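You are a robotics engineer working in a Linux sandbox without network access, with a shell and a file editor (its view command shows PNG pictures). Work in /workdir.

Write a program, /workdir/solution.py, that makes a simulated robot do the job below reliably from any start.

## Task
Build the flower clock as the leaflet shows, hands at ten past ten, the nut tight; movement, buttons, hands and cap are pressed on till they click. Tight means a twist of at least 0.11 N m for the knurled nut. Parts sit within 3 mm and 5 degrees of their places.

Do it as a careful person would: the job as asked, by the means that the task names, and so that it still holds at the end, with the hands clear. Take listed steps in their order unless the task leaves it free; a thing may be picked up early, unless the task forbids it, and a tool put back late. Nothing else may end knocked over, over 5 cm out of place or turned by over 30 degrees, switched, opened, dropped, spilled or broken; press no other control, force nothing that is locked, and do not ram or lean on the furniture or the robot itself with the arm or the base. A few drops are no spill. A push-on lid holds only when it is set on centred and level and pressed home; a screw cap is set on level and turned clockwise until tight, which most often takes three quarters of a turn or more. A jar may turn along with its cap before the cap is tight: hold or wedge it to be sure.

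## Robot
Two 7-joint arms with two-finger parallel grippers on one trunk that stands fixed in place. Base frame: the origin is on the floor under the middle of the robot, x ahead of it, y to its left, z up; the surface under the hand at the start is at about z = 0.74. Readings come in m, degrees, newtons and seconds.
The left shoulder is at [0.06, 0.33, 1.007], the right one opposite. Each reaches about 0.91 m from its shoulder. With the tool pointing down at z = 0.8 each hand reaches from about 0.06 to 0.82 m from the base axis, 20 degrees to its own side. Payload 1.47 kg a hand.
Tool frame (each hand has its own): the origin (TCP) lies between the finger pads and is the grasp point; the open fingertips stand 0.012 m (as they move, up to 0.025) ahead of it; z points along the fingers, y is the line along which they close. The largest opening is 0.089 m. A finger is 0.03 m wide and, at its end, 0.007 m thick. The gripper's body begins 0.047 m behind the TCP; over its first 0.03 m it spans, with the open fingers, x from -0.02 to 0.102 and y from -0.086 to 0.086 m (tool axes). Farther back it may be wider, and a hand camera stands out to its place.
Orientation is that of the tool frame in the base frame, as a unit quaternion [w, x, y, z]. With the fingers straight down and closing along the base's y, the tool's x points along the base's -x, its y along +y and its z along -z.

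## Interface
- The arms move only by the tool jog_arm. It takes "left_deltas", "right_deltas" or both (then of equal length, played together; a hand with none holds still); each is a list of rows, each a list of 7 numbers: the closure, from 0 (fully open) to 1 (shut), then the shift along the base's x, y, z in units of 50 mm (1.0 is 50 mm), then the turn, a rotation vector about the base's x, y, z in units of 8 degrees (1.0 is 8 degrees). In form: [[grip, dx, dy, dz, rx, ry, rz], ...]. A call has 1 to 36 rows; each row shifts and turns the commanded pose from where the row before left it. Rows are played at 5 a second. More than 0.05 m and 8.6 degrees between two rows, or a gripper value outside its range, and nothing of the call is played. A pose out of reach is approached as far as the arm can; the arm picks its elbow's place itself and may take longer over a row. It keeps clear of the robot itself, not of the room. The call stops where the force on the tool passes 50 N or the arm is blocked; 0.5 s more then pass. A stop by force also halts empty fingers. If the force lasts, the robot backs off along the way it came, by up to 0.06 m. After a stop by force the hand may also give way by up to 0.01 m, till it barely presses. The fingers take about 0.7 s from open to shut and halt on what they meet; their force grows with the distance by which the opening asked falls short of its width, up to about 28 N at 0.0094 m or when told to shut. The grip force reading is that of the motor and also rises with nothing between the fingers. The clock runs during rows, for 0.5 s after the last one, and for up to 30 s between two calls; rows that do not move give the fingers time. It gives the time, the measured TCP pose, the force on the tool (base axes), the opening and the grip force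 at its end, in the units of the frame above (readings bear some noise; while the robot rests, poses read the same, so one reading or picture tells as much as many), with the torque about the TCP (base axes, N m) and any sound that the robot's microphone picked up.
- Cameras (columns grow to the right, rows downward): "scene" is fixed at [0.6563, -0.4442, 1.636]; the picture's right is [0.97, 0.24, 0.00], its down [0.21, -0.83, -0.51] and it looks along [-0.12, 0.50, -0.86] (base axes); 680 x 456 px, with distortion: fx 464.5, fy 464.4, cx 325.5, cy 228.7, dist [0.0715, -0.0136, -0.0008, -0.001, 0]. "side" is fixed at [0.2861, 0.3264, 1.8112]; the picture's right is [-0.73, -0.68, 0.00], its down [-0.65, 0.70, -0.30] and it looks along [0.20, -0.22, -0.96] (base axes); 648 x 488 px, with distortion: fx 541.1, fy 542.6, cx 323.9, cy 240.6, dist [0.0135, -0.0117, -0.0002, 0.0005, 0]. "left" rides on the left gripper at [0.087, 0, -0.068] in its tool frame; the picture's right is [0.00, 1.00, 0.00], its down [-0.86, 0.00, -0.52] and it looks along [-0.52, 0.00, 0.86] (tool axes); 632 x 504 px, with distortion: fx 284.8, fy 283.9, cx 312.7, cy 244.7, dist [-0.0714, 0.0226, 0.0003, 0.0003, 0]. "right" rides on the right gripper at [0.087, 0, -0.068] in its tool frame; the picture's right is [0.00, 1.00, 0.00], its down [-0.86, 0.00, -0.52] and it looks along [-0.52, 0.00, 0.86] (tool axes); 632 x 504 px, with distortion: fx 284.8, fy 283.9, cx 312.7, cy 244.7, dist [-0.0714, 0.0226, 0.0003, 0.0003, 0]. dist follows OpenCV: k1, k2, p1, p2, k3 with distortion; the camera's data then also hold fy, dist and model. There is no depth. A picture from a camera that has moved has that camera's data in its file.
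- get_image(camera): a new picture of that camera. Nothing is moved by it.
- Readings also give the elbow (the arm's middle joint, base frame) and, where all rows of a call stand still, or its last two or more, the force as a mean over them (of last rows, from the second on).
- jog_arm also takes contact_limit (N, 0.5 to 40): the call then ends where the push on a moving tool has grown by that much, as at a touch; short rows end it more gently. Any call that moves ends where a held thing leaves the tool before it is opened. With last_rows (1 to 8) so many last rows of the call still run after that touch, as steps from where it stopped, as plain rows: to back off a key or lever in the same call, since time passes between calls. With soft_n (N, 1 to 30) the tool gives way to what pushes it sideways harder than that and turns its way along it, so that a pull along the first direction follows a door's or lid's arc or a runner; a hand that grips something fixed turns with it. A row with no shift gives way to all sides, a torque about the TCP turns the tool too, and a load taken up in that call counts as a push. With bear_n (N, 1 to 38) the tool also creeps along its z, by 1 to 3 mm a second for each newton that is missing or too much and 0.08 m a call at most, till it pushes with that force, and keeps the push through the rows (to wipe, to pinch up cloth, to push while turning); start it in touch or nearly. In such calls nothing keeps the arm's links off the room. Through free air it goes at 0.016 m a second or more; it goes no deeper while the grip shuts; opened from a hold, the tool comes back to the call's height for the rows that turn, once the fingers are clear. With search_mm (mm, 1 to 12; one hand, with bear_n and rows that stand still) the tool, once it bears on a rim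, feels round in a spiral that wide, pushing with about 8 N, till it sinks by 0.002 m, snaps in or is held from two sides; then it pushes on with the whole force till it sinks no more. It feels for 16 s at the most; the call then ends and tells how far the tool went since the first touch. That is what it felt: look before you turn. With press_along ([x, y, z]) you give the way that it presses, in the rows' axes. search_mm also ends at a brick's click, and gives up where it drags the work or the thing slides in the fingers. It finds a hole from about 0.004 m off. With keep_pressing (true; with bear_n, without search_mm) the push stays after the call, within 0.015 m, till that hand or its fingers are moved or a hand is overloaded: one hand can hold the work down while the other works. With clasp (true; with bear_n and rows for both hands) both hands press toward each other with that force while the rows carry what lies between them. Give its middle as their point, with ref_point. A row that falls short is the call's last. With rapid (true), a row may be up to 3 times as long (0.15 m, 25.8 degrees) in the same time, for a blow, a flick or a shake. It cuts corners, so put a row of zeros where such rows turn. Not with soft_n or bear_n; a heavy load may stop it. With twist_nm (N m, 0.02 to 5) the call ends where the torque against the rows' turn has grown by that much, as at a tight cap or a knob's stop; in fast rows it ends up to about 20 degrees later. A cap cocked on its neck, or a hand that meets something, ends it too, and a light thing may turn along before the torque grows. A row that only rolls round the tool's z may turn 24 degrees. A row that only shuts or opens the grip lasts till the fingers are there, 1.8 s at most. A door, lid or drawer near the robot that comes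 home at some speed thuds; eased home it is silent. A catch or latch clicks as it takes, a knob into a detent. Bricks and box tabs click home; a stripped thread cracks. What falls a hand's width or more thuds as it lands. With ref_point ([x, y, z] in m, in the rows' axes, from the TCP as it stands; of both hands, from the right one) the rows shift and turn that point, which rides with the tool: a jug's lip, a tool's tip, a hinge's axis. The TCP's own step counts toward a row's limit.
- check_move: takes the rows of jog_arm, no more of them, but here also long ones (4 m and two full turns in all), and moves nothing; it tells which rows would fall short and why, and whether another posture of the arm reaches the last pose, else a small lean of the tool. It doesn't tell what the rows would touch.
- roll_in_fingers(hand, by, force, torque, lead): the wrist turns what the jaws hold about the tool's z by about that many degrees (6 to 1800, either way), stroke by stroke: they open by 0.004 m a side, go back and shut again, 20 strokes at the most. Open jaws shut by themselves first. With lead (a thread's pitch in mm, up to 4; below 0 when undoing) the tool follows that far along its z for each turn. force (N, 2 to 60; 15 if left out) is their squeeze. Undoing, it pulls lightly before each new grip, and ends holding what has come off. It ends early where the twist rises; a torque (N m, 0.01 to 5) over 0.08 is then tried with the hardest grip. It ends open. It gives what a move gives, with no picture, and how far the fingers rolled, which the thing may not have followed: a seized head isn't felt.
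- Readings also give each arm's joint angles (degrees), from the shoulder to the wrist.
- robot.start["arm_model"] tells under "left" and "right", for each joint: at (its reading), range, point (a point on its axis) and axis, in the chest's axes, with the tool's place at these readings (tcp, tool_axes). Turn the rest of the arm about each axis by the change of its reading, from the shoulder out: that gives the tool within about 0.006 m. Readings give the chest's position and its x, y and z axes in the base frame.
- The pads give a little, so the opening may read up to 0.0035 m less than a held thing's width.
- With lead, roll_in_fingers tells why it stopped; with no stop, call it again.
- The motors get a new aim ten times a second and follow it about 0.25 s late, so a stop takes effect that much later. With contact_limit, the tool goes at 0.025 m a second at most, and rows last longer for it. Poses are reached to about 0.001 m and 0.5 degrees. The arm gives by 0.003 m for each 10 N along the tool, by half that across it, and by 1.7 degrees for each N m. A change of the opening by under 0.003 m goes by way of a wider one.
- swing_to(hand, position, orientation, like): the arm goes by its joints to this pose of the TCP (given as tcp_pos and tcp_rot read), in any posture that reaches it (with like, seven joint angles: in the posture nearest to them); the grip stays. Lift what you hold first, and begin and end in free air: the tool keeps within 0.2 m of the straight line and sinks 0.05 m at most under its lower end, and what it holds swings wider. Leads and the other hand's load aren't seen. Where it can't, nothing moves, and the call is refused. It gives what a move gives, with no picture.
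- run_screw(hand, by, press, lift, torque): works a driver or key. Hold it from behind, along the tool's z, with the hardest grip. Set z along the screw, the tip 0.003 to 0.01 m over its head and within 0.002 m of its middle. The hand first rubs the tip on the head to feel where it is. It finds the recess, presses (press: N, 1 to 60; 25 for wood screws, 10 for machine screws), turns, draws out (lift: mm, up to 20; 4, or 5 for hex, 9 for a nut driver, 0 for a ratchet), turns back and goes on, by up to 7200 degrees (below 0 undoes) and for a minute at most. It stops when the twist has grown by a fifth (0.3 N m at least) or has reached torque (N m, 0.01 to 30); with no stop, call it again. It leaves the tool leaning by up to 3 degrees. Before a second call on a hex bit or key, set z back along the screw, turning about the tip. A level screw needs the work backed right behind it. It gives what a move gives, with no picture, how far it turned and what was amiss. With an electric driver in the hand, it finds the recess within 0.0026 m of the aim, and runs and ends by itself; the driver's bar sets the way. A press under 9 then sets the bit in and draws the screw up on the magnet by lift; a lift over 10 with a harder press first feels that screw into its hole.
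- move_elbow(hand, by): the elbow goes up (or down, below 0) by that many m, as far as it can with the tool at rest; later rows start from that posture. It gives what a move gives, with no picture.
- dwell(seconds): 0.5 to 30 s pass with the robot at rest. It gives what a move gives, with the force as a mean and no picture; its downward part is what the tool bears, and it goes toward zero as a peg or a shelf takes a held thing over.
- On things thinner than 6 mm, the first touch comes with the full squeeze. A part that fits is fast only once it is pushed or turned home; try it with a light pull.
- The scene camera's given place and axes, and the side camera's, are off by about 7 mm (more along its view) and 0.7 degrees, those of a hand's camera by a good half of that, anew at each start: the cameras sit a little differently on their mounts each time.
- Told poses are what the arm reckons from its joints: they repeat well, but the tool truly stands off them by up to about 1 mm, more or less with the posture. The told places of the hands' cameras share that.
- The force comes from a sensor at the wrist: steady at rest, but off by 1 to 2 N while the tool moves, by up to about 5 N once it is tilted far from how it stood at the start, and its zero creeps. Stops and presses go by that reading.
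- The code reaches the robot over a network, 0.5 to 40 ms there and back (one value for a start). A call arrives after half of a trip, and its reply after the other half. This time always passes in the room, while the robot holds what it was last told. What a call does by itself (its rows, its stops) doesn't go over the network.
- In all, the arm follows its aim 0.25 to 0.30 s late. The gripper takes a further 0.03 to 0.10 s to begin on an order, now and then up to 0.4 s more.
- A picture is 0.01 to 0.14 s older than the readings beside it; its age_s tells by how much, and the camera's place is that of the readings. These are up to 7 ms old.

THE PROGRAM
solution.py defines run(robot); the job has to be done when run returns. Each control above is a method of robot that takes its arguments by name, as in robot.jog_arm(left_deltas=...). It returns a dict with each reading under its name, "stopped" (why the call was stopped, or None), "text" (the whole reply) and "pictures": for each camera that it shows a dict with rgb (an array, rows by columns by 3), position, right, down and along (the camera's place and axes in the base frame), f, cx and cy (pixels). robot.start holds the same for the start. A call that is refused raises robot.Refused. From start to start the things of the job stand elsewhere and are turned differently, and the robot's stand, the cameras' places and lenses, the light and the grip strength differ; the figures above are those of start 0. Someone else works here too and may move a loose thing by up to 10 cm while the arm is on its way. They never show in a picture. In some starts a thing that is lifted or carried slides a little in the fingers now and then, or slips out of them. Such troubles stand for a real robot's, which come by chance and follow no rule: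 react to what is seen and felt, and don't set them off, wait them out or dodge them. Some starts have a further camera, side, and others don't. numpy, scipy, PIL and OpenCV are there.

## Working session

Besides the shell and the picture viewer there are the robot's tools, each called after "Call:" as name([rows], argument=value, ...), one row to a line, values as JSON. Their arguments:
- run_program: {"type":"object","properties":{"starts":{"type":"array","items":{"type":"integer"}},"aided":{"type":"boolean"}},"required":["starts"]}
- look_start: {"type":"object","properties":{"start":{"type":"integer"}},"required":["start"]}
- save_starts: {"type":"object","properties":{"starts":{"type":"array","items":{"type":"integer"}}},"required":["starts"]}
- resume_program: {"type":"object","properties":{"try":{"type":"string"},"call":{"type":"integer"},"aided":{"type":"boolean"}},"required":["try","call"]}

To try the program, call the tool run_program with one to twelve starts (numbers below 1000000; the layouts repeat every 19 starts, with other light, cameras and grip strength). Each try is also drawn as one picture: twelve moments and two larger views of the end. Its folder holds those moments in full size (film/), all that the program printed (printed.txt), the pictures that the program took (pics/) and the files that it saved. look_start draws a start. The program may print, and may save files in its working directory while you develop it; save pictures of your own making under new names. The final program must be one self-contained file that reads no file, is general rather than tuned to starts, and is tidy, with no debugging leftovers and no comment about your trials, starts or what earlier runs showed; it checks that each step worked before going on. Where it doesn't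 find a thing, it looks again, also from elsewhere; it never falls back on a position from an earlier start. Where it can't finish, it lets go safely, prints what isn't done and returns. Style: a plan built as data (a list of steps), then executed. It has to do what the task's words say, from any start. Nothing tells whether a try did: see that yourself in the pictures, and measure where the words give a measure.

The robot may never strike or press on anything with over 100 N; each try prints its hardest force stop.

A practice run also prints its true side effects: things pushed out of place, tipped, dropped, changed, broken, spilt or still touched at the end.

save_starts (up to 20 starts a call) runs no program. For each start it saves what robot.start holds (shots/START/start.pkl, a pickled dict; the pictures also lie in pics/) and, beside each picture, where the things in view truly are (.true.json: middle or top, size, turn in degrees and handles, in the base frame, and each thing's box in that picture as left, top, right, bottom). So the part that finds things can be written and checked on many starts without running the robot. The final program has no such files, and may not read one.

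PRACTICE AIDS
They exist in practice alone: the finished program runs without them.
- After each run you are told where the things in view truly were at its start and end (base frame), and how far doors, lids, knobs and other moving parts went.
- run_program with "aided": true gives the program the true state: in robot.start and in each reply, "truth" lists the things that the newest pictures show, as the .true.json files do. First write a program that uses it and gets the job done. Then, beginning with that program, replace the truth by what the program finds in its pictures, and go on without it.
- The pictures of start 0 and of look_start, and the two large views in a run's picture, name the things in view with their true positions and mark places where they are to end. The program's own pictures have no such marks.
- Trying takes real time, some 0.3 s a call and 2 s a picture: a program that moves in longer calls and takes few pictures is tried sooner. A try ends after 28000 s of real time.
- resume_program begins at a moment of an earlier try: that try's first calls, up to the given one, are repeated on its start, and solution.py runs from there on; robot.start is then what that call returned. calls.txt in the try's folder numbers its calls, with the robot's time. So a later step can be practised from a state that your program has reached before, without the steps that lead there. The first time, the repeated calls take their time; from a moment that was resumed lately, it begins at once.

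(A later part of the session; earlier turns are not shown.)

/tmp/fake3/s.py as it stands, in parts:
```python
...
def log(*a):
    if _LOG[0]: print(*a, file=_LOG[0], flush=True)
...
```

Call:
run_program(starts=[0,2,3,5])

```text
start 0: the program ran to its end; ended at 838 s after 522 calls; force stops 0; side effects: none; picture: runs/019_start0/film.png
truly, at the start (base frame, m): rubber washer middle [0.432, 0.265, 0.758], turned -90.0 degrees; brass washer middle [0.492, 0.265, 0.758], turned -90.0 degrees; clock dial middle [0.552, 0.42, 0.774], turned -55.0 degrees; clock movement middle [0.658, -0.259, 0.774], turned -93.0 degrees; knurled nut middle [0.552, 0.265, 0.753], turned -90.0 degrees; purple flower button middle [0.674, -0.039, 0.754], turned -77.0 degrees; yellow flower button middle [0.667, -0.097, 0.754], turned 104.0 degrees; pink flower button middle [0.394, 0.033, 0.754], turned -69.0 degrees; blue flower button middle [0.567, -0.044, 0.754], turned -13.0 degrees; purple flower button middle [0.46, -0.256, 0.754], turned 133.0 degrees; yellow flower button middle [0.531, -0.297, 0.754], turned 160.0 degrees; pink flower button middle [0.401, -0.023, 0.754], turned 151.0 degrees; blue flower button middle [0.623, -0.069, 0.754], turned -20.0 degrees; purple flower button middle [0.401, -0.199, 0.754], turned -38.0 degrees; yellow flower button middle [0.485, -0.186, 0.754], turned 83.0 degrees; pink flower button middle [0.576, -0.222, 0.754], turned -10.0 degrees
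truly, at the end (base frame, m): rubber washer middle [0.538, 0.126, 0.774], turned -91.0 degrees; brass washer middle [0.538, 0.125, 0.782], turned -80.0 degrees; clock dial middle [0.538, 0.126, 0.777], turned -91.0 degrees; clock movement middle [0.544, 0.125, 0.782], turned -91.0 degrees; knurled nut middle [0.538, 0.126, 0.787], turned -5.0 degrees; purple flower button middle [0.61, 0.125, 0.786], turned -75.0 degrees; yellow flower button middle [0.6, 0.089, 0.786], turned 163.0 degrees; pink flower button middle [0.466, 0.127, 0.786], turned -100.0 degrees; blue flower button middle [0.537, 0.054, 0.786], turned -14.0 degrees; purple flower button middle [0.501, 0.064, 0.786], turned 102.0 degrees; yellow flower button middle [0.475, 0.091, 0.786], turned 129.0 degrees; pink flower button middle [0.573, 0.063, 0.786], turned 150.0 degrees; blue flower button middle [0.476, 0.163, 0.786], turned 84.0 degrees; purple flower button middle [0.503, 0.189, 0.786], turned -54.0 degrees; yellow flower button middle [0.539, 0.198, 0.786], turned 82.0 degrees; pink flower button middle [0.575, 0.188, 0.786], turned 34.0 degrees
The clock is built.
sim 838s real 1763s cpu 44s calls 522 pics 115 0:39 1:25 2:32 3:19 4:178 5:21 6:26 7:18 8:17 9:20 10:20 11:17 12:22 13:26 14:28 15:26 16:45 17:109 18:53 19:38

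start 2: the program ran to its end; ended at 349 s after 221 calls; force stops 0; side effects: none; picture: runs/019_start2/film.png
truly, at the start (base frame, m): rubber washer middle [0.382, 0.265, 0.758], turned -90.0 degrees; brass washer middle [0.442, 0.265, 0.758], turned -90.0 degrees; clock dial middle [0.502, 0.42, 0.774], turned -55.0 degrees; clock movement middle [0.594, -0.039, 0.774], turned 0.0 degrees; knurled nut middle [0.502, 0.265, 0.753], turned -90.0 degrees; purple flower button middle [0.559, -0.263, 0.754], turned 83.0 degrees; yellow flower button middle [0.347, -0.252, 0.754], turned 72.0 degrees; pink flower button middle [0.528, 0.002, 0.754], turned -95.0 degrees; blue flower button middle [0.356, 0.015, 0.754], turned -9.0 degrees; purple flower button middle [0.442, -0.03, 0.754], turned 68.0 degrees; yellow flower button middle [0.467, -0.29, 0.754], turned 113.0 degrees; pink flower button middle [0.314, -0.18, 0.745], turned -180.0 degrees; blue flower button middle [0.609, -0.246, 0.754], turned 110.0 degrees; purple flower button middle [0.32, 0.19, 0.745], turned 56.0 degrees; yellow flower button middle [0.724, -0.165, 0.745], turned -89.0 degrees; pink flower button middle [0.358, -0.084, 0.754], turned 10.0 degrees
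truly, at the end (base frame, m): rubber washer middle [0.493, 0.121, 0.774], turned -90.0 degrees; brass washer middle [0.43, -0.105, 0.75], turned -88.0 degrees; clock dial middle [0.492, 0.12, 0.777], turned -90.0 degrees; clock movement middle [0.498, 0.12, 0.782], turned -90.0 degrees; knurled nut middle [0.502, 0.265, 0.753], turned -90.0 degrees; purple flower button middle [0.559, -0.263, 0.754], turned 83.0 degrees; yellow flower button middle [0.347, -0.252, 0.754], turned 72.0 degrees; pink flower button middle [0.528, 0.002, 0.754], turned -95.0 degrees; blue flower button middle [0.356, 0.015, 0.754], turned -9.0 degrees; purple flower button middle [0.442, -0.03, 0.754], turned 68.0 degrees; yellow flower button middle [0.467, -0.29, 0.754], turned 113.0 degrees; pink flower button middle [0.314, -0.18, 0.745], turned -180.0 degrees; blue flower button middle [0.609, -0.246, 0.754], turned 110.0 degrees; purple flower button middle [0.32, 0.19, 0.745], turned 56.0 degrees; yellow flower button middle [0.724, -0.165, 0.745], turned -89.0 degrees; pink flower button middle [0.358, -0.084, 0.754], turned 10.0 degrees
dial: the part slipped out of the fingers
brass washer: stopped in row 4 (left hand): the held thing left the tool; the commanded pose is now the measured one
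brass washer: the fingers did not close on the part
brass washer: the fingers did not close on the part
brass washer: the fingers did not close on the part
brass washer: the fingers did not close on the part
brass washer: the fingers did not close on the part
Not done: brass washer, nut, purple button at 12, yellow button at 1, pink button at 2, blue button at 3, purple button at 4, yellow button at 5, pink button at 6, blue button at 7, purple button at 8, yellow button at 9, pink button at 10, blue button at 11, hour hand, minute hand, cap
sim 349s real 517s cpu 25s calls 221 pics 65 0:36 1:32 2:68 3:158!

start 3: the program ran to its end; ended at 1145 s after 713 calls; force stops 0; side effects: none; picture: runs/019_start3/film.png
truly, at the start (base frame, m): rubber washer middle [0.532, 0.215, 0.758], turned -90.0 degrees; brass washer middle [0.592, 0.215, 0.758], turned -90.0 degrees; clock dial middle [0.652, 0.37, 0.774], turned -55.0 degrees; clock movement middle [0.653, -0.076, 0.774], turned 93.0 degrees; knurled nut middle [0.652, 0.215, 0.753], turned -90.0 degrees; purple flower button middle [0.553, -0.343, 0.754], turned 11.0 degrees; yellow flower button middle [0.575, -0.131, 0.754], turned 144.0 degrees; pink flower button middle [0.729, -0.293, 0.754], turned 18.0 degrees; blue flower button middle [0.519, 0.048, 0.754], turned -132.0 degrees; purple flower button middle [0.895, -0.256, 0.745], turned -119.0 degrees; yellow flower button middle [0.486, -0.184, 0.752], turned 29.0 degrees; pink flower button middle [0.617, -0.321, 0.754], turned -155.0 degrees; blue flower button middle [0.59, -0.231, 0.754], turned 152.0 degrees; purple flower button middle [0.581, -0.074, 0.754], turned -99.0 degrees; yellow flower button middle [0.66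, -0.338, 0.754], turned -169.0 degrees; pink flower button middle [0.459, -0.076, 0.745], turned -83.0 degrees
truly, at the end (base frame, m): rubber washer middle [0.64, 0.066, 0.774], turned -91.0 degrees; brass washer middle [0.64, 0.066, 0.782], turned -91.0 degrees; clock dial middle [0.64, 0.066, 0.777], turned -91.0 degrees; clock movement middle [0.646, 0.066, 0.782], turned -90.0 degrees; knurled nut middle [0.64, 0.066, 0.787], turned -31.0 degrees; purple flower button middle [0.712, 0.065, 0.786], turned 40.0 degrees; yellow flower button middle [0.577, 0.031, 0.786], turned 132.0 degrees; pink flower button middle [0.677, 0.128, 0.786], turned 62.0 degrees; blue flower button middle [0.703, 0.101, 0.786], turned -179.0 degrees; purple flower button middle [0.605, 0.129, 0.786], turned -120.0 degrees; yellow flower button middle [0.641, 0.138, 0.786], turned 26.0 degrees; pink flower button middle [0.568, 0.067, 0.786], turned 145.0 degrees; blue flower button middle [0.639, -0.006, 0.786], turned 151.0 degrees; purple flower button middle [0.603, 0.004, 0.786], turned -115.0 degrees; yellow flower button middle [0.702, 0.029, 0.786], turned 161.0 degrees; pink flower button middle [0.675, 0.003, 0.786], turned -85.0 degrees
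yellow button at 1: the yellow button at 1 did not click
yellow button at 1: the part slipped out of the fingers
yellow button at 1: the yellow button at 1 did not click
yellow button at 1: the yellow button at 1 did not click
hour hand: the fingers did not close on the part
minute hand: it is not seen in its place
minute hand: the fingers did not close on the part
minute hand: the fingers did not close on the part
minute hand: the fingers did not close on the part
minute hand: the fingers did not close on the part
minute hand: the fingers did not close on the part
Not done: minute hand, cap
sim 1145s real 2159s cpu 48s calls 713 pics 165 0:39 1:24 2:34 3:27 4:153 5:29 6:200 7:25 8:19 9:18 10:18 11:20 12:20 13:46 14:48 15:25 16:26 17:165 18:157!

start 5: the program ran to its end; ended at 627 s after 429 calls; force stops 0; side effects: clock hour6 is still touched; picture: runs/019_start5/film.png
truly, at the start (base frame, m): rubber washer middle [0.482, 0.265, 0.758], turned -90.0 degrees; brass washer middle [0.542, 0.265, 0.758], turned -90.0 degrees; clock dial middle [0.602, 0.42, 0.774], turned -55.0 degrees; clock movement middle [0.61, -0.275, 0.774], turned 108.0 degrees; knurled nut middle [0.602, 0.265, 0.753], turned -90.0 degrees; purple flower button middle [0.501, -0.298, 0.754], turned 37.0 degrees; yellow flower button middle [0.414, -0.008, 0.745], turned 7.0 degrees; pink flower button middle [0.436, 0.101, 0.751], turned -142.0 degrees; blue flower button middle [0.84, -0.11, 0.745], turned 137.0 degrees; purple flower button middle [0.533, -0.145, 0.754], turned -134.0 degrees; yellow flower button middle [0.482, -0.079, 0.754], turned 149.0 degrees; pink flower button middle [0.535, -0.19, 0.754], turned 175.0 degrees; blue flower button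 middle [0.599, -0.161, 0.754], turned 149.0 degrees; purple flower button middle [0.417, -0.183, 0.745], turned -174.0 degrees; yellow flower button middle [0.468, -0.255, 0.754], turned 176.0 degrees; pink flower button middle [0.412, -0.059, 0.745], turned -53.0 degrees
truly, at the end (base frame, m): rubber washer middle [0.597, 0.118, 0.774], turned -91.0 degrees; brass washer middle [0.597, 0.118, 0.782], turned -91.0 degrees; clock dial middle [0.597, 0.118, 0.777], turned -91.0 degrees; clock movement middle [0.603, 0.117, 0.782], turned -91.0 degrees; knurled nut middle [0.597, 0.117, 0.787], turned -29.0 degrees; purple flower button middle [0.501, -0.298, 0.754], turned 37.0 degrees; yellow flower button middle [0.659, 0.081, 0.786], turned 52.0 degrees; pink flower button middle [0.436, 0.101, 0.751], turned -143.0 degrees; blue flower button middle [0.596, 0.046, 0.786], turned 137.0 degrees; purple flower button middle [0.669, 0.117, 0.786], turned -135.0 degrees; yellow flower button middle [0.482, -0.079, 0.754], turned 149.0 degrees; pink flower button middle [0.341, -0.468, 0.978], turned 132.0 degrees; blue flower button middle [0.599, -0.161, 0.754], turned 149.0 degrees; purple flower button middle [0.56, 0.056, 0.786], turned -175.0 degrees; yellow flower button middle [0.535, 0.083, 0.786], turned 159.0 degrees; pink flower button middle [0.632, 0.055, 0.786], turned 9.0 degrees
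movement: the movement does not sit right in the fingers
movement: it found no way there; nothing moved
movement: the part slipped out of the fingers
pink button at 2: the pink button at 2 did not click
pink button at 6: it found no way there; nothing moved
pink button at 6: it found no way there; nothing moved
pink button at 6: it found no way there; nothing moved
pink button at 6: it found no way there; nothing moved
pink button at 6: it found no way there; nothing moved
pink button at 6: it found no way there; nothing moved
it found no way there; nothing moved
it found no way there; nothing moved
it found no way there; nothing moved
Not done: pink button at 6, blue button at 7, purple button at 8, yellow button at 9, pink button at 10, blue button at 11, hour hand, minute hand, cap
sim 627s real 1357s cpu 36s calls 429 pics 92 0:148 1:25 2:24 3:23 4:135 5:20 6:21 7:79 8:29 9:20 10:19 11:29!
```

View /workdir/runs/019_start0/film.png

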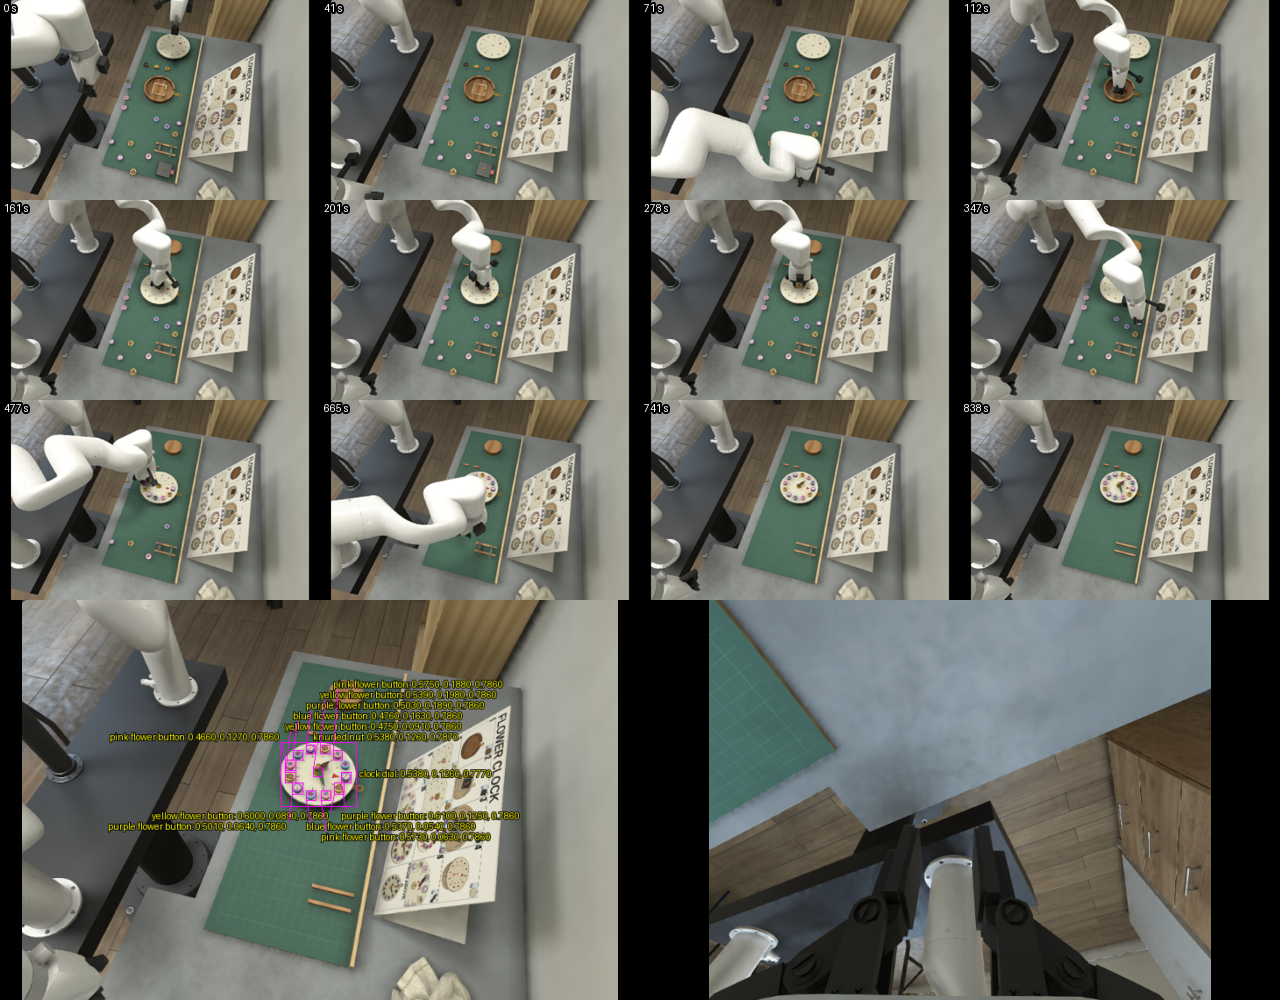

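```bash
cd /workdir; W=165 ./L 019_start0 "=== step 17" 0 200 | grep -v -E "plan_grasp|go.travel" | sed 's/ Tz[-0-9.]*//' | head -110
```

```text
=== step 17 hour hand after call 407
408 631s l take.use.swing_home 14r d(-264.6 312.0 158.0) a44  -> (337.9 471.1 999.4) F[0.0, -0.8, -0.1] w30.4 g0.1 q24,14,-42  
409 633s l take.use.swing_home swing_to #92  -> (340.0 470.0 1000.2) F[-0.3, -0.4, 0.2] w30.4 g0.1 q-0,0,-0  
   inspect 0.6s: hour hand (611.0 -155.3 757.2) y-90.5 t0.0 s0.98 -> None
415 648s r take.go.swing_home 11r d(-240.8 -290.0 51.1) a43  -> (340.8 -469.1 998.9) F[0.3, 0.0, -0.1] w25.6 g0.1 q131,-39,-81  
416 653s r take.go.swing_home swing_to #94  -> (340.5 -469.9 1000.0) F[-0.3, 0.1, -0.1] w25.6 g0.1 q1,0,109  
   inspect 0.6s: hour hand (611.0 -155.5 757.2) y-91.3 t0.0 s0.94 -> None
422 668s r take.go.swing_home 11r d(-239.9 -290.6 51.8) a43  -> (340.6 -470.3 999.9) F[0.1, 0.4, 0.0] w25.6 g0.1 q133,-37,-84  
423 672s r take.go.swing_home swing_to #96  -> (340.0 -470.2 1000.3) F[0.1, -0.2, 0.0] w25.6 g0.1 q-1,-1,-71  
   inspect 0.6s: hour hand (611.0 -155.5 757.2) y-91.2 t0.0 s0.95 -> hour hand (610.9 -155.4 757.3) y-90.0 t0.0 s0.86
427 678s r take.grasp.move 4r d(-0.3 0.9 -45.6) a0  -> (611.6 -155.1 795.7) F[0.1, 0.1, 0.1] w25.6 g0.1 q18,-14,-64  
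428 680s r take.grasp.feel 10r d(0.7 -0.3 -16.5) a0 {'cl': 2.0} -> (612.5 -155.0 782.3) F[0.2, 0.3, 0.4] w25.6 g0.0 q18,-14,-64 STOP10 the force on the tool c
429 681s r take.grasp.shift 2r d(0.0 0.0 0.9) a0  -> (612.5 -155.0 783.5) F[0.3, 0.1, 0.0] w25.6 g0.1 q18,-14,-64  
430 682s r take.grasp.close_on 1r d(0.0 0.0 0.0) a0  -> (612.5 -155.0 783.5) F[0.2, 0.1, 0.1] w14.1 g27.4 q18,-14,-64  
432 687s r take.set_down.move 4r d(0.2 0.4 -47.7) a0  -> (458.3 -13.7 794.4) F[0.1, 0.0, -0.4] w14.1 g28.1 q25,-16,-51  
433 689s r take.set_down.feel 10r d(0.0 0.0 -26.0) a0 {'cl': 2.0} -> (458.5 -13.2 775.1) F[0.3, 0.1, 0.4] w14.1 g28.1 q24,-17,-49 STOP9 the force on the tool 
434 690s r take.set_down.release.open_to 1r d(0.0 0.0 0.0) a0  -> (458.4 -13.2 775.0) F[0.1, -0.1, 0.1] w20.8 g0.0 q24,-17,-49  
   inspect 0.1s: hour hand (457.1 -13.1 749.7) y-80.0 t0.0 s2.00 -> None
439 707s r take.use.swing_home 13r d(-50.8 -441.6 50.6) a69  -> (341.9 -469.7 999.9) F[-0.1, 0.0, 0.1] w88.8 g0.0 q-14,-7,-113  
440 711s r take.use.swing_home swing_to #99  -> (340.3 -469.3 999.7) F[0.0, 0.1, 0.2] w88.8 g0.0 q0,0,0  
   inspect 0.1s: hour hand (457.1 -13.5 749.3) y-79.9 t0.0 s0.70 -> hour hand (460.5 -13.9 749.4) y-81.5 t0.0 s0.97
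444 717s l take.grasp.move 4r d(0.1 -0.6 -52.6) a0  -> (458.6 -12.6 788.5) F[-0.1, -0.2, 0.0] w26.5 g0.1 q26,-18,-28  
445 719s l take.grasp.feel 10r d(0.4 -0.5 -17.2) a0 {'cl': 2.0} -> (459.0 -13.5 774.6) F[-0.6, 0.0, 0.5] w26.5 g0.0 q25,-19,-28 STOP10 the force on the tool ch
446 720s l take.grasp.shift 2r d(0.0 0.0 0.9) a0  -> (459.0 -13.2 775.8) F[-0.4, -0.4, -0.3] w26.5 g0.0 q25,-19,-28  
447 721s l take.grasp.close_on 1r d(0.0 0.0 0.0) a0  -> (459.0 -13.3 775.8) F[-0.4, -0.2, -0.3] w14.1 g28.3 q25,-19,-28  
   see_load 0.2s: (0.2 0.0 25.7) y-1.2 t179.7 world (541.4 122.8 816.8) y55.1 t0.5 [sup 0.82 n147 b0.02]
   see_clock 0.1s: True (540.9 122.9 782.2) y-0.8 t0.2 [sup 0.85 n1292 b-0.12]
   gap: 23.6 off (0.5 -0.1 23.6)
450 729s l bring.feel 6r d(-0.5 0.1 -16.1) a0 {'cl': 2.0} -> (539.4 123.8 826.2) F[0.1, -0.4, -0.2] w14.1 g27.4 q3,-1,78  
   see_load 0.1s: (0.3 -0.0 25.7) y-1.0 t179.8 world (541.0 123.6 800.8) y54.9 t0.4 [sup 0.85 n147 b0.01]
   see_clock 0.1s: True (541.1 123.0 782.2) y-0.8 t0.2 [sup 0.82 n1340 b-0.15]
   gap: 7.6 off (-0.1 0.6 7.6)
452 731s l lower.settles.feel 9r d(0.1 -0.6 -12.6) a0 {'cl': 3} -> (539.7 122.9 818.2) F[0.6, -0.8, -2.3] w14.1 g27.8 q3,-1,78 STOP7 the force on the tool ch
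453 732s l release.open_to 1r d(0.0 0.0 0.0) a0  -> (539.8 122.7 819.0) F[0.1, -0.4, -0.4] w20.8 g0.1 q3,-1,78  
   see_clock 0.1s: True (541.0 123.0 782.2) y-0.9 t0.2 [sup 0.85 n1304 b-0.13]
   seen_at: hour hand (541.3 122.8 792.9) y54.9 t0.2 s0.23 miss (0.0 -0.3 -0.2) y0.7 t0.0 [sup 0.92 n116 b0.06]
   see_clock 0.1s: True (541.5 123.3 782.1) y-0.8 t0.2 [sup 0.89 n1318 b-0.10]
   seen_at: hour hand (542.1 123.3 792.6) y53.7 t0.2 s0.52 miss (0.3 -0.4 -0.5) y-0.5 t0.0 [sup 0.76 n121 b-0.70]
=== step 18 minute hand after call 457
458 740s l take.use.swing_home 14r d(-201.3 346.6 158.6) a50  -> (337.8 471.0 999.7) F[-0.1, -0.8, -0.2] w20.8 g0.1 q-10,-5,12  
459 741s l take.use.swing_home swing_to #104  -> (340.1 470.2 999.7) F[-0.4, -0.4, -0.1] w20.8 g0.0 q-0,-0,0  
   inspect 0.6s: minute hand (663.2 -155.5 757.3) y-90.4 t0.0 s0.99 -> minute hand (663.6 -155.0 757.3) y-90.2 t0.0 s0.87
463 747s r take.grasp.move 4r d(0.4 -0.1 -45.8) a0  -> (665.4 -154.3 796.2) F[-0.4, 0.1, 0.3] w26.5 g0.1 q21,-18,116  
464 750s r take.grasp.feel 10r d(-0.5 -0.7 -17.1) a0 {'cl': 2.0} -> (664.1 -154.7 782.3) F[0.1, 0.2, 0.4] w26.5 g0.2 q21,-18,117 STOP9 the force on the tool ch
465 750s r take.grasp.shift 2r d(0.0 0.0 0.9) a0  -> (664.4 -155.9 783.4) F[-0.1, 0.0, 0.0] w26.5 g0.1 q21,-18,117  
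466 752s r take.grasp.close_on 1r d(0.0 0.0 0.0) a0  -> (664.0 -154.8 783.4) F[-0.2, 0.1, 0.0] w14.1 g27.6 q21,-18,117  
   see_load 0.1s: (1.1 -0.1 25.0) y-0.5 t179.7 world (542.4 121.6 817.7) y-60.7 t0.5 [sup 0.80 n202 b0.05]
   see_clock 0.1s: True (539.0 123.5 782.4) y-0.8 t0.2 [sup 0.82 n1358 b-0.07]
   gap: 19.3 off (3.4 -2.0 19.3)
469 757s r bring.feel 5r d(-3.4 2.0 -11.3) a0 {'cl': 2.0} -> (539.9 124.5 830.5) F[-0.1, -0.5, -0.1] w14.1 g28.1 q29,-24,117  
   see_load 0.1s: (1.5 0.0 24.6) y-0.6 t179.9 world (539.5 123.1 806.8) y-60.6 t0.5 [sup 0.81 n201 b0.07]
   see_clock 0.1s: True (538.8 123.3 782.3) y-0.7 t0.3 [sup 0.80 n1453 b-0.09]
   gap: 8.5 off (0.7 -0.3 8.5)
471 758s r lower.settles.feel 9r d(-0.7 0.3 -13.4) a0 {'cl': 3} -> (539.4 124.7 828.6) F[0.5, -0.8, 0.6] w14.1 g27.7 q29,-24,117 STOP5 the force on the tool c
   gap: 6.5 off (0.2 -0.1 6.5)
472 760s r lower.wiggle.shift 2r d(-0.3 -0.3 -1.6) a0  -> (538.9 124.4 828.3) F[0.7, -1.0, 2.6] w14.1 g27.5 q29,-24,117  
473 764s r lower.wiggle 18r d(0.0 -0.0 0.0) a0 {'cl': 5} -> (538.8 124.4 828.4) F[0.8, -0.5, 2.8] w14.1 g27.8 q29,-24,117  
   gap: 6.3 off (-0.3 -0.4 6.3)
474 765s r lower.settles.feel 7r d(0.0 0.0 -11.3) a0 {'cl': 3} -> (538.7 124.4 828.5) F[1.1, -0.5, 1.4] w14.1 g27.3 q28,-24,117 STOP3 the force on the tool ch
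   gap: 6.4 off (-0.5 -0.4 6.4)
475 766s r lower.caught.ease.shift 2r d(0.1 0.1 0.8) a0  -> (538.8 124.4 828.5) F[0.3, -0.6, 1.0] w14.1 g27.9 q29,-24,117  
476 767s r lower.caught.ease.shift 2r d(0.1 0.1 0.6) a0  -> (538.6 124.1 829.4) F[0.2, -0.3, -0.3] w14.1 g27.7 q29,-24,117  
477 768s r lower.caught 4r d(0.0 0.0 3.0) a0  -> (538.9 124.1 832.6) F[0.3, 0.0, 0.0] w14.1 g28.2 q29,-24,117  
   see_load 0.1s: (1.9 0.0 24.2) y-0.6 t179.7 world (538.9 122.5 809.0) y-60.6 t0.6 [sup 0.82 n201 b0.13]
   see_clock 0.1s: True (538.9 123.6 782.2) y-0.7 t0.2 [sup 0.81 n1448 b-0.07]
   gap: 10.8 off (0.0 -1.2 10.8)
479 770s r lower.settles.feel 10r d(-0.0 1.2 -15.7) a0 {'cl': 3} -> (539.5 125.5 828.6) F[0.3, -1.1, 0.7] w14.1 g27.9 q28,-24,117 STOP5 the force on the tool c
   gap: 6.9 off (0.5 0.1 6.9)
480 771s r lower.wiggle.shift 2r d(-0.3 -0.3 -1.6) a0  -> (539.2 125.4 828.4) F[1.1, -1.0, 2.7] w14.1 g28.2 q28,-24,117  
481 775s r lower.wiggle 18r d(0.0 -0.0 0.0) a0 {'cl': 5} -> (539.5 125.5 828.4) F[-0.1, -0.5, 2.3] w14.1 g27.6 q28,-24,117  
   gap: 6.7 off (0.5 0.1 6.7)
482 776s r lower.settles.feel 7r d(0.0 0.0 -11.7) a0 {'cl': 3} -> (539.4 125.5 828.5) F[0.3, -0.3, 1.1] w14.1 g28.1 q28,-24,117 STOP3 the force on the tool cha
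   gap: 6.8 off (0.4 0.1 6.8)
483 777s r lower.caught.ease.shift 2r d(0.1 0.1 0.6) a0  -> (539.4 125.5 828.6) F[0.0, -0.5, 0.8] w14.1 g28.0 q28,-24,117  
484 778s r lower.caught 4r d(0.0 0.0 3.0) a0  -> (539.5 125.9 831.7) F[0.3, -2.0, -0.2] w14.1 g27.9 q28,-24,117  
   see_load 0.1s: (2.1 0.1 24.0) y-0.6 t179.3 world (539.5 124.0 808.3) y-60.6 t1.0 [sup 0.77 n202 b0.09]
   see_clock 0.1s: True (538.8 124.5 782.2) y-0.8 t0.3 [sup 0.81 n1455 b-0.10]
   gap: 10.1 off (0.7 -0.6 10.1)
486 780s r lower.settles.feel 10r d(-0.7 0.6 -15.0) a0 {'cl': 3} -> (539.0 126.3 828.6) F[0.6, -1.0, 0.9] w14.1 g27.6 q28,-24,117 STOP6 the force on the tool c
   gap: 7.1 off (0.2 -0.1 7.1)
487 781s r lower.wiggle.shift 2r d(-0.3 -0.3 -1.6) a0  -> (538.5 126.0 828.3) F[0.8, -0.9, 3.1] w14.1 g27.8 q28,-24,117  
488 785s r lower.wiggle 18r d(0.0 -0.0 0.0) a0 {'cl': 5} -> (538.2 125.4 826.9) F[1.2, -0.8, 0.3] w14.1 g27.9 q28,-24,117  
   gap: 5.4 off (-0.6 -1.1 5.4)
489 787s r lower.settles.feel 7r d(0.0 0.0 -10.3) a0 {'cl': 3} -> (538.7 125.6 823.1) F[1.1, 0.0, -0.9] w14.1 g27.9 q28,-24,117 STOP4 the force on the tool ch
490 788s r release.open_to 1r d(0.0 0.0 0.0) a0  -> (538.1 126.1 824.3) F[0.0, 0.0, 0.2] w20.8 g0.0 q28,-24,117  
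   see_clock 0.1s: True (537.9 125.4 782.1) y-0.8 t0.2 [sup 0.80 n1392 b-0.07]
   seen_at: minute hand (538.3 124.6 798.5) y-60.5 t0.2 s0.84 miss (0.9 0.0 0.3) y0.3 t0.0 [sup 0.84 n169 b-0.06]
=== step 19 cap after call 492
   inspect 0.1s: cap (360.0 145.1 740.3) y0.0 t0.0 s1.00 -> cap (360.3 145.0 740.2) y0.0 t0.0 s0.88
496 794s r take.grasp.move 5r d(-0.6 0.0 -60.1) a0  -> (361.3 144.9 781.0) F[0.0, 0.2, -0.1] w24.8 g0.0 q32,-26,120  
497 796s r take.grasp.feel 8r d(0.0 0.2 -13.5) a0 {'cl': 2.0} -> (361.8 145.0 768.1) F[0.1, 0.0, 0.1] w24.8 g0.1 q31,-27,120  
498 798s r take.grasp.close_on 1r d(0.0 0.0 0.0) a0  -> (361.8 145.0 768.1) F[-0.1, 0.1, 0.2] w12.8 g27.7 q31,-27,120  
   see_load: (0.1 0.0 27.8) y-45.0 t180.0 world (537.4 124.4 817.5) y-1.1 t0.4 [sup 0.91 n55 b0.17]
   see_clock 0.1s: True (537.8 125.4 782.3) y-0.8 t0.1 [sup 0.82 n1553 b-0.11]
   gap: 13.2 off (-0.4 -1.0 13.2)
501 802s r bring.feel 4r d(0.4 1.0 -5.7) a0 {'cl': 2.0} -> (538.6 126.1 838.9) F[0.1, 0.2, 0.2] w12.8 g27.3 q30,-25,102  
   see_load: (0.4 0.1 27.6) y-45.0 t179.9 world (538.0 125.7 811.8) y-1.1 t0.4 [sup 0.91 n55 b0.11]
   see_clock 0.1s: True (537.8 125.5 782.3) y-0.8 t0.1 [sup 0.79 n1577 b-0.10]
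   gap: 7.5 off (0.3 0.2 7.5)
503 804s r lower.settles.feel 9r d(-0.3 -0.2 -12.5) a0 {'cl': 7} -> (538.9 126.8 835.4) F[0.0, 0.1, 0.7] w12.8 g28.1 q30,-25,102 STOP7 the force on the tool c
   gap: 4.1 off (0.5 0.7 4.1)
504 805s r lower.wiggle.shift 2r d(-0.3 -0.3 -1.6) a0  -> (538.5 126.7 835.3) F[1.0, 0.0, 3.1] w12.8 g27.7 q30,-25,102  
505 809s r lower.wiggle 18r d(0.0 -0.0 0.0) a0 {'cl': 5} -> (538.4 126.6 835.3) F[-0.3, -0.5, 3.7] w12.8 g27.6 q30,-25,102  
   gap: 4.0 off (-0.2 0.5 4.0)
506 811s r lower.settles.feel 6r d(0.0 0.0 -9.0) a0 {'cl': 7} -> (538.5 126.7 835.3) F[-0.2, -0.2, 1.8] w12.8 g27.8 q29,-24,102 STOP4 the force on the tool cha
   gap: 4.0 off (-0.1 0.6 4.0)
507 812s r lower.caught.ease.shift 2r d(0.1 0.1 0.9) a0  -> (538.4 126.7 835.4) F[-0.2, 0.1, 0.6] w12.8 g27.7 q29,-24,102  
508 813s r lower.caught 4r d(0.0 0.0 3.0) a0  -> (537.9 126.6 838.2) F[-0.1, -0.2, 0.0] w12.8 g27.7 q29,-24,102  
   see_load: (0.3 -0.0 27.6) y-45.0 t179.9 world (537.2 126.1 811.5) y-1.1 t0.0 [sup 0.93 n55 b0.28]
   see_clock 0.1s: True (537.8 125.6 782.5) y-0.9 t0.1 [sup 0.80 n1592 b-0.12]
```

```bash
cd /workdir && cat > L <<'E'
#!/bin/bash
# L run_start pattern [before] [after] [matches]: log excerpts
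grep -v "get_image" runs/$1/log.txt | sed -E 's/stopped in row ([0-9]*) \([a-z]* hand\): /STOP\1 /; s/contact_limit/cl/; s/ [0-9]\.[0-9]s:/:/; s/the force on the tool changed[^[]*//; s/ a0 / /; s/ Tz-?0\.0[01]? / /; s/ +/ /g; s/\{.cl.: ([0-9.]*)\}/cl\1/; s/, /,/g; s/(take|lower|go|let_go)\.//g' | grep -v -E "${X:-^$}" | grep -E -m${5:-1} -B${3:-5} -A${4:-5} "$2" | cut -c1-${W:-150}
E
./L 019_start0 "^509 |^510 " 0 16; echo; grep -E "tighten" runs/019_start0/log.txt | grep -v shift | sed -E 's/.*(F\[[^]]*\] Tz[-0-9.]*).*(q[-0-9,]*).*/\1 \2/' | tr '\n' ';'; echo;  X="see_clock|gap|plan_grasp" ./L 019_start2 "=== step 2" 0 44
```

```text
510 815s r settles.feel 8r d(0.6 -0.6 -12.0) cl7 -> (539.7 126.1 835.2) F[-0.1,0.1,1.0] w12.8 g28.0 q29,-24,102 STOP7 
 gap: 3.8 off (1.3 0.1 3.8)
511 816s r wiggle.shift 2r d(-0.3 -0.3 -1.6) -> (538.7 124.7 832.9) F[-0.2,0.1,0.0] w12.8 g28.0 q29,-24,102 
512 820s r wiggle 18r d(0.0 -0.0 0.0) cl5 -> (539.0 125.1 833.4) F[-0.5,-0.3,0.2] w12.8 g27.5 q29,-24,102 
 gap: 2.0 off (0.6 -0.9 2.0)
513 822s r settles.feel 5r d(0.0 0.0 -7.0) cl7 -> (539.1 125.2 831.8) F[-0.1,-0.3,0.7] w12.8 g28.0 q29,-24,102 STOP5 
 gap: 0.4 off (0.7 -0.8 0.4)
514 823s r press.feel 5r d(-1.2 -1.1 -7.5) cl5.0 -> (539.0 125.2 831.8) F[-0.1,-0.3,1.0] w12.8 g28.2 q29,-24,102 STOP3 
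515 825s r press.feel 8r d(-2.1 -2.0 -13.0) cl10.0 -> (538.9 125.2 830.7) F[0.1,0.0,-0.3] w12.8 g27.4 q28,-24,102 STOP6 
516 826s r release.open_to 1r d(0.0 0.0 0.0) -> (538.9 125.2 831.8) F[-0.1,0.0,0.1] w19.5 g0.1 q28,-24,102 
517 827s r on_seat.travel 3r d(0.0 0.0 9.4) -> (539.1 125.0 841.4) F[0.0,0.1,0.2] Tz0.02 w19.5 g0.1 q29,-23,101 
 see_clock: True (537.7 125.6 782.1) y-0.9 t0.1 [sup 0.81 n1562 b-0.10]
 seen_at: cap (537.9 125.2 803.5) y-0.9 t0.1 s0.96 miss (0.2 -0.5 -0.6) y0.0 t0.0 [sup 0.96 n51 b-0.05]
519 828s r withdraw.open_to 1r d(0.0 0.0 0.0) -> (539.1 125.0 841.4) F[0.0,-0.1,0.1] w27.5 g0.1 q28,-23,101 
520 829s r withdraw.travel 1r d(0.0 0.0 0.0) -> (539.1 125.0 841.4) F[0.0,0.2,0.0] Tz0.02 w27.5 g0.0 q28,-23,101 
521 834s r withdraw.swing_home 19r d(-198.1 -595.0 158.0) a70 -> (341.3 -469.4 998.8) F[0.2,-0.1,0.2] w27.5 g0.1 q-2,-1,91 
522 838s r withdraw.swing_home swing_to #115 -> (340.0 -470.4 999.9) F[-0.2,0.1,0.2] w27.5 g0.0 q-0,-0,0 

F[-2.5, 0.7, 10.0] Tz0.02 q8,-4,76;F[-3.6, 1.3, 11.5] Tz0.02 q9,-5,72;F[-2.4, 1.2, 11.0] Tz0.03 q10,-5,67;F[-2.2, 1.5, 11.2] Tz0.02 q11,-6,62;F[-3.1, 1.8, 13.0] Tz0.03 q11,-6,58;F[-2.7, 0.2, 10.6] Tz0.03 q32,-19,-38;F[-3.5, 1.0, 12.3] Tz0.03 q32,-20,-42;F[-3.1, -0.7, 11.7] Tz0.05 q33,-20,-47;F[-3.6, 1.0, 12.1] Tz0.06 q34,-21,-51;F[-2.6, 0.2, 10.8] Tz0.08 q35,-22,-56;F[-2.6, 0.0, 11.8] Tz0.07 q36,-22,-60;F[-2.6, -0.8, 12.1] Tz0.09 q37,-23,-65;F[0.1, -0.8, 9.2] Tz0.12 q38,-24,-70;F[-1.9, -0.5, 13.0] Tz0.14 q38,-24,-74;F[-1.2, -0.5, 11.2] Tz0.19 q39,-25,-78;
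=== step 2 dial after call 61
62 116s l look_ahead.look_from.travel 5r d(-61.4 35.1 -0.3) a30 -> (430.7 155.2 839.8) F[-0.2,-0.2,-0.2] w88.4 g0.1 q30,-0,-4 
64 118s l travel 10r d(0.7 258.4 2.3) a35 -> (431.0 412.9 842.8) F[0.1,-0.4,-0.3] w85.6 g0.1 q9,1,-8 
 inspect: dial (503.4 420.0 778.6) y34.8 t0.0 s1.00 -> None
66 122s l find.look_from.travel 15r d(101.3 6.4 105.6) a114 -> (532.4 419.8 947.8) F[-0.2,0.0,-0.3] w88.4 g0.1 q7,-0,-120 
68 125s l look_ahead.look_from.travel 8r d(-5.2 -239.3 -106.9) a11 -> (527.0 179.8 840.5) F[0.0,0.0,-0.3] w88.4 g0.1 q23,-8,-96 
70 127s l travel 9r d(-31.2 309.5 1.3) a35 -> (495.6 490.5 842.4) F[0.0,-0.2,-0.2] w85.6 g0.0 q5,-1,-105 
 inspect: dial (503.2 419.8 778.7) y34.8 t0.0 s1.00 -> dial (503.0 419.6 778.3) y34.8 t0.0 s1.00
72 128s l grasp.travel 2r d(-0.1 -1.0 -1.4) -> (496.1 488.9 841.0) F[0.0,-0.2,-0.2] w85.6 g0.0 q5,-1,-104 
73 130s l grasp.move 3r d(-0.6 0.4 -32.8) -> (495.3 489.8 808.4) F[0.1,-0.1,-0.2] w85.6 g0.2 q5,-2,-104 
74 132s l grasp.feel 11r d(0.2 -0.5 -19.2) cl2.0 -> (495.5 489.8 791.8) F[0.1,-0.1,0.2] w85.6 g0.6 q5,-2,-104 STOP11 
75 133s l grasp.shift 2r d(0.0 0.0 2.5) -> (495.2 489.9 793.9) F[-0.2,-0.2,-0.1] w85.6 g0.0 q5,-2,-104 
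76 135s l grasp.close_on 1r d(0.0 0.0 0.0) -> (495.9 490.2 794.9) F[-0.5,-0.4,2.3] w78.0 g27.8 q5,-2,-104 
77 136s l bring.travel 13r d(31.2 -309.7 51.0) a35 -> (494.9 489.8 844.7) F[-0.9,-0.7,-1.4] Tz0.05 w2.0 g3.0 q5,-1,-105 STOP5 the held thing left the 
78 137s l open_to 1r d(0.0 0.0 0.0) -> (495.9 489.7 845.8) F[-0.1,0.0,-0.1] w10.0 g0.1 q5,-1,-105 
79 138s l travel 1r d(0.0 0.0 0.0) -> (495.9 489.7 845.7) F[-0.1,-0.1,-0.1] w10.0 g0.0 q5,-1,-105 
80 141s l find_clock.look_from.travel 11r d(35.6 -370.3 102.5) a58 -> (531.8 119.7 949.0) F[0.0,-0.1,-0.2] w88.8 g0.0 q26,-6,-116 
82 145s l look_from.travel 17r d(-39.2 0.1 -108.1) a118 -> (491.7 120.0 839.4) F[0.0,-0.2,-0.1] w88.4 g0.1 q15,-5,4 
84 146s l on_seat.travel 3r d(0.0 0.0 1.3) -> (491.7 120.0 841.7) F[-0.2,-0.2,0.0] w88.8 g0.0 q15,-5,3 
 seen_at: dial (494.0 120.5 780.5) y-0.2 t0.1 s0.05 miss (0.1 0.1 0.5) y0.1 t0.0 [sup 0.22 n752 b0.13]
 seen_at: dial (493.9 120.2 783.8) y-1.0 t0.1 s0.05 miss (0.1 -0.2 3.9) y-0.8 t0.0 [sup 0.20 n759 b-0.13]
 seen_at: dial (493.6 120.0 787.6) y-0.5 t0.1 s0.05 miss (-0.2 -0.4 7.7) y-0.2 t0.0 [sup 0.21 n775 b-0.13]
 seen_at: dial (494.1 120.2 792.6) y0.5 t0.1 s0.06 miss (0.2 -0.3 12.6) y0.7 t0.0 [sup 0.19 n779 b0.10]
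 seen_at: dial (494.4 120.0 797.5) y0.1 t0.1 s0.08 miss (0.6 -0.4 17.5) y0.3 t0.0 [sup 0.24 n801 b-0.13]
 seen_at: dial (494.0 120.4 800.6) y-0.6 t0.1 s0.05 miss (0.2 0.0 20.7) y-0.3 t0.0 [sup 0.21 n791 b-0.25]
86 149s l on_seat.travel 10r d(0.6 -0.1 -0.8) a70 -> (492.7 119.4 840.6) F[0.1,-0.1,-0.2] w88.8 g0.0 q23,-7,-65 
 seen_at: dial (494.1 120.7 780.2) y-0.3 t0.1 s0.05 miss (0.2 0.3 0.2) y-0.1 t0.0 [sup 0.20 n740 b-0.06]
 seen_at: dial (493.7 120.8 782.5) y-0.7 t0.1 s0.04 miss (-0.2 0.4 2.6) y-0.4 t0.0 [sup 0.18 n743 b-0.14]
 seen_at: dial (493.3 120.9 788.3) y-0.2 t0.1 s0.04 miss (-0.6 0.5 8.4) y0.1 t0.0 [sup 0.17 n751 b-0.16]
 seen_at: dial (494.2 120.7 792.1) y-0.2 t0.1 s0.05 miss (0.4 0.3 12.2) y0.0 t0.0 [sup 0.19 n763 b-0.09]
 seen_at: dial (493.6 120.5 795.6) y-0.1 t0.1 s0.05 miss (-0.2 0.1 15.6) y0.1 t0.0 [sup 0.19 n782 b-0.06]
 seen_at: dial (493.9 120.1 800.0) y-0.8 t0.1 s0.06 miss (0.1 -0.3 20.1) y-0.5 t0.0 [sup 0.22 n783 b-0.10]
88 152s l on_seat.travel 12r d(-0.5 0.7 0.2) a70 -> (491.9 120.8 840.4) F[0.0,-0.1,-0.1] w88.8 g0.1 q15,-4,3 
 seen_at: dial (493.7 120.5 780.0) y-0.2 t0.1 s0.05 miss (-0.2 0.0 0.0) y0.1 t0.0 [sup 0.19 n756 b0.09]
 seen_at: dial (493.7 120.2 783.4) y-0.6 t0.1 s0.05 miss (-0.2 -0.2 3.5) y-0.3 t0.0 [sup 0.18 n763 b-0.20]
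 seen_at: dial (493.7 120.4 787.2) y-0.6 t0.1 s0.05 miss (-0.1 0.0 7.2) y-0.4 t0.0 [sup 0.20 n783 b-0.06]
 seen_at: dial (494.2 120.0 793.0) y0.4 t0.1 s0.06 miss (0.3 -0.4 13.1) y0.7 t0.0 [sup 0.19 n780 b0.06]
 seen_at: dial (494.5 120.2 797.6) y0.2 t0.1 s0.07 miss (0.6 -0.2 17.6) y0.5 t0.0 [sup 0.21 n802 b-0.16]
 seen_at: dial (493.5 120.1 800.6) y-0.3 t0.1 s0.06 miss (-0.3 -0.3 20.6) y-0.0 t0.0 [sup 0.23 n792 b-0.02]
90 157s l find.look_from.travel 19r d(39.7 -1.7 107.9) a118 -> (532.0 119.5 948.6) F[0.3,0.0,-0.3] w88.8 g0.1 q25,-6,-116 
92 158s l look_ahead.look_from.travel 5r d(-4.3 61.1 -107.7) a24 -> (526.8 180.8 840.4) F[0.0,-0.2,0.0] w88.4 g0.0 q20,-6,-98 
94 162s l travel 11r d(-30.2 309.0 1.5) a35 -> (497.3 489.6 842.9) F[0.2,-0.1,-0.1] w84.8 g0.1 q2,-0,-105 
 inspect: dial (504.1 419.9 779.1) y35.1 t0.0 s0.98 -> dial (503.1 419.9 778.2) y35.1 t0.0 s1.00
96 163s l grasp.travel 2r d(-1.9 0.1 -1.8) -> (495.4 489.8 841.1) F[0.0,-0.3,0.0] w84.8 g0.1 q2,-0,-105 
97 164s l grasp.move 3r d(0.0 -0.2 -33.0) -> (494.9 489.2 807.5) F[0.0,-0.2,0.1] w84.8 g0.1 q2,-2,-104 
```

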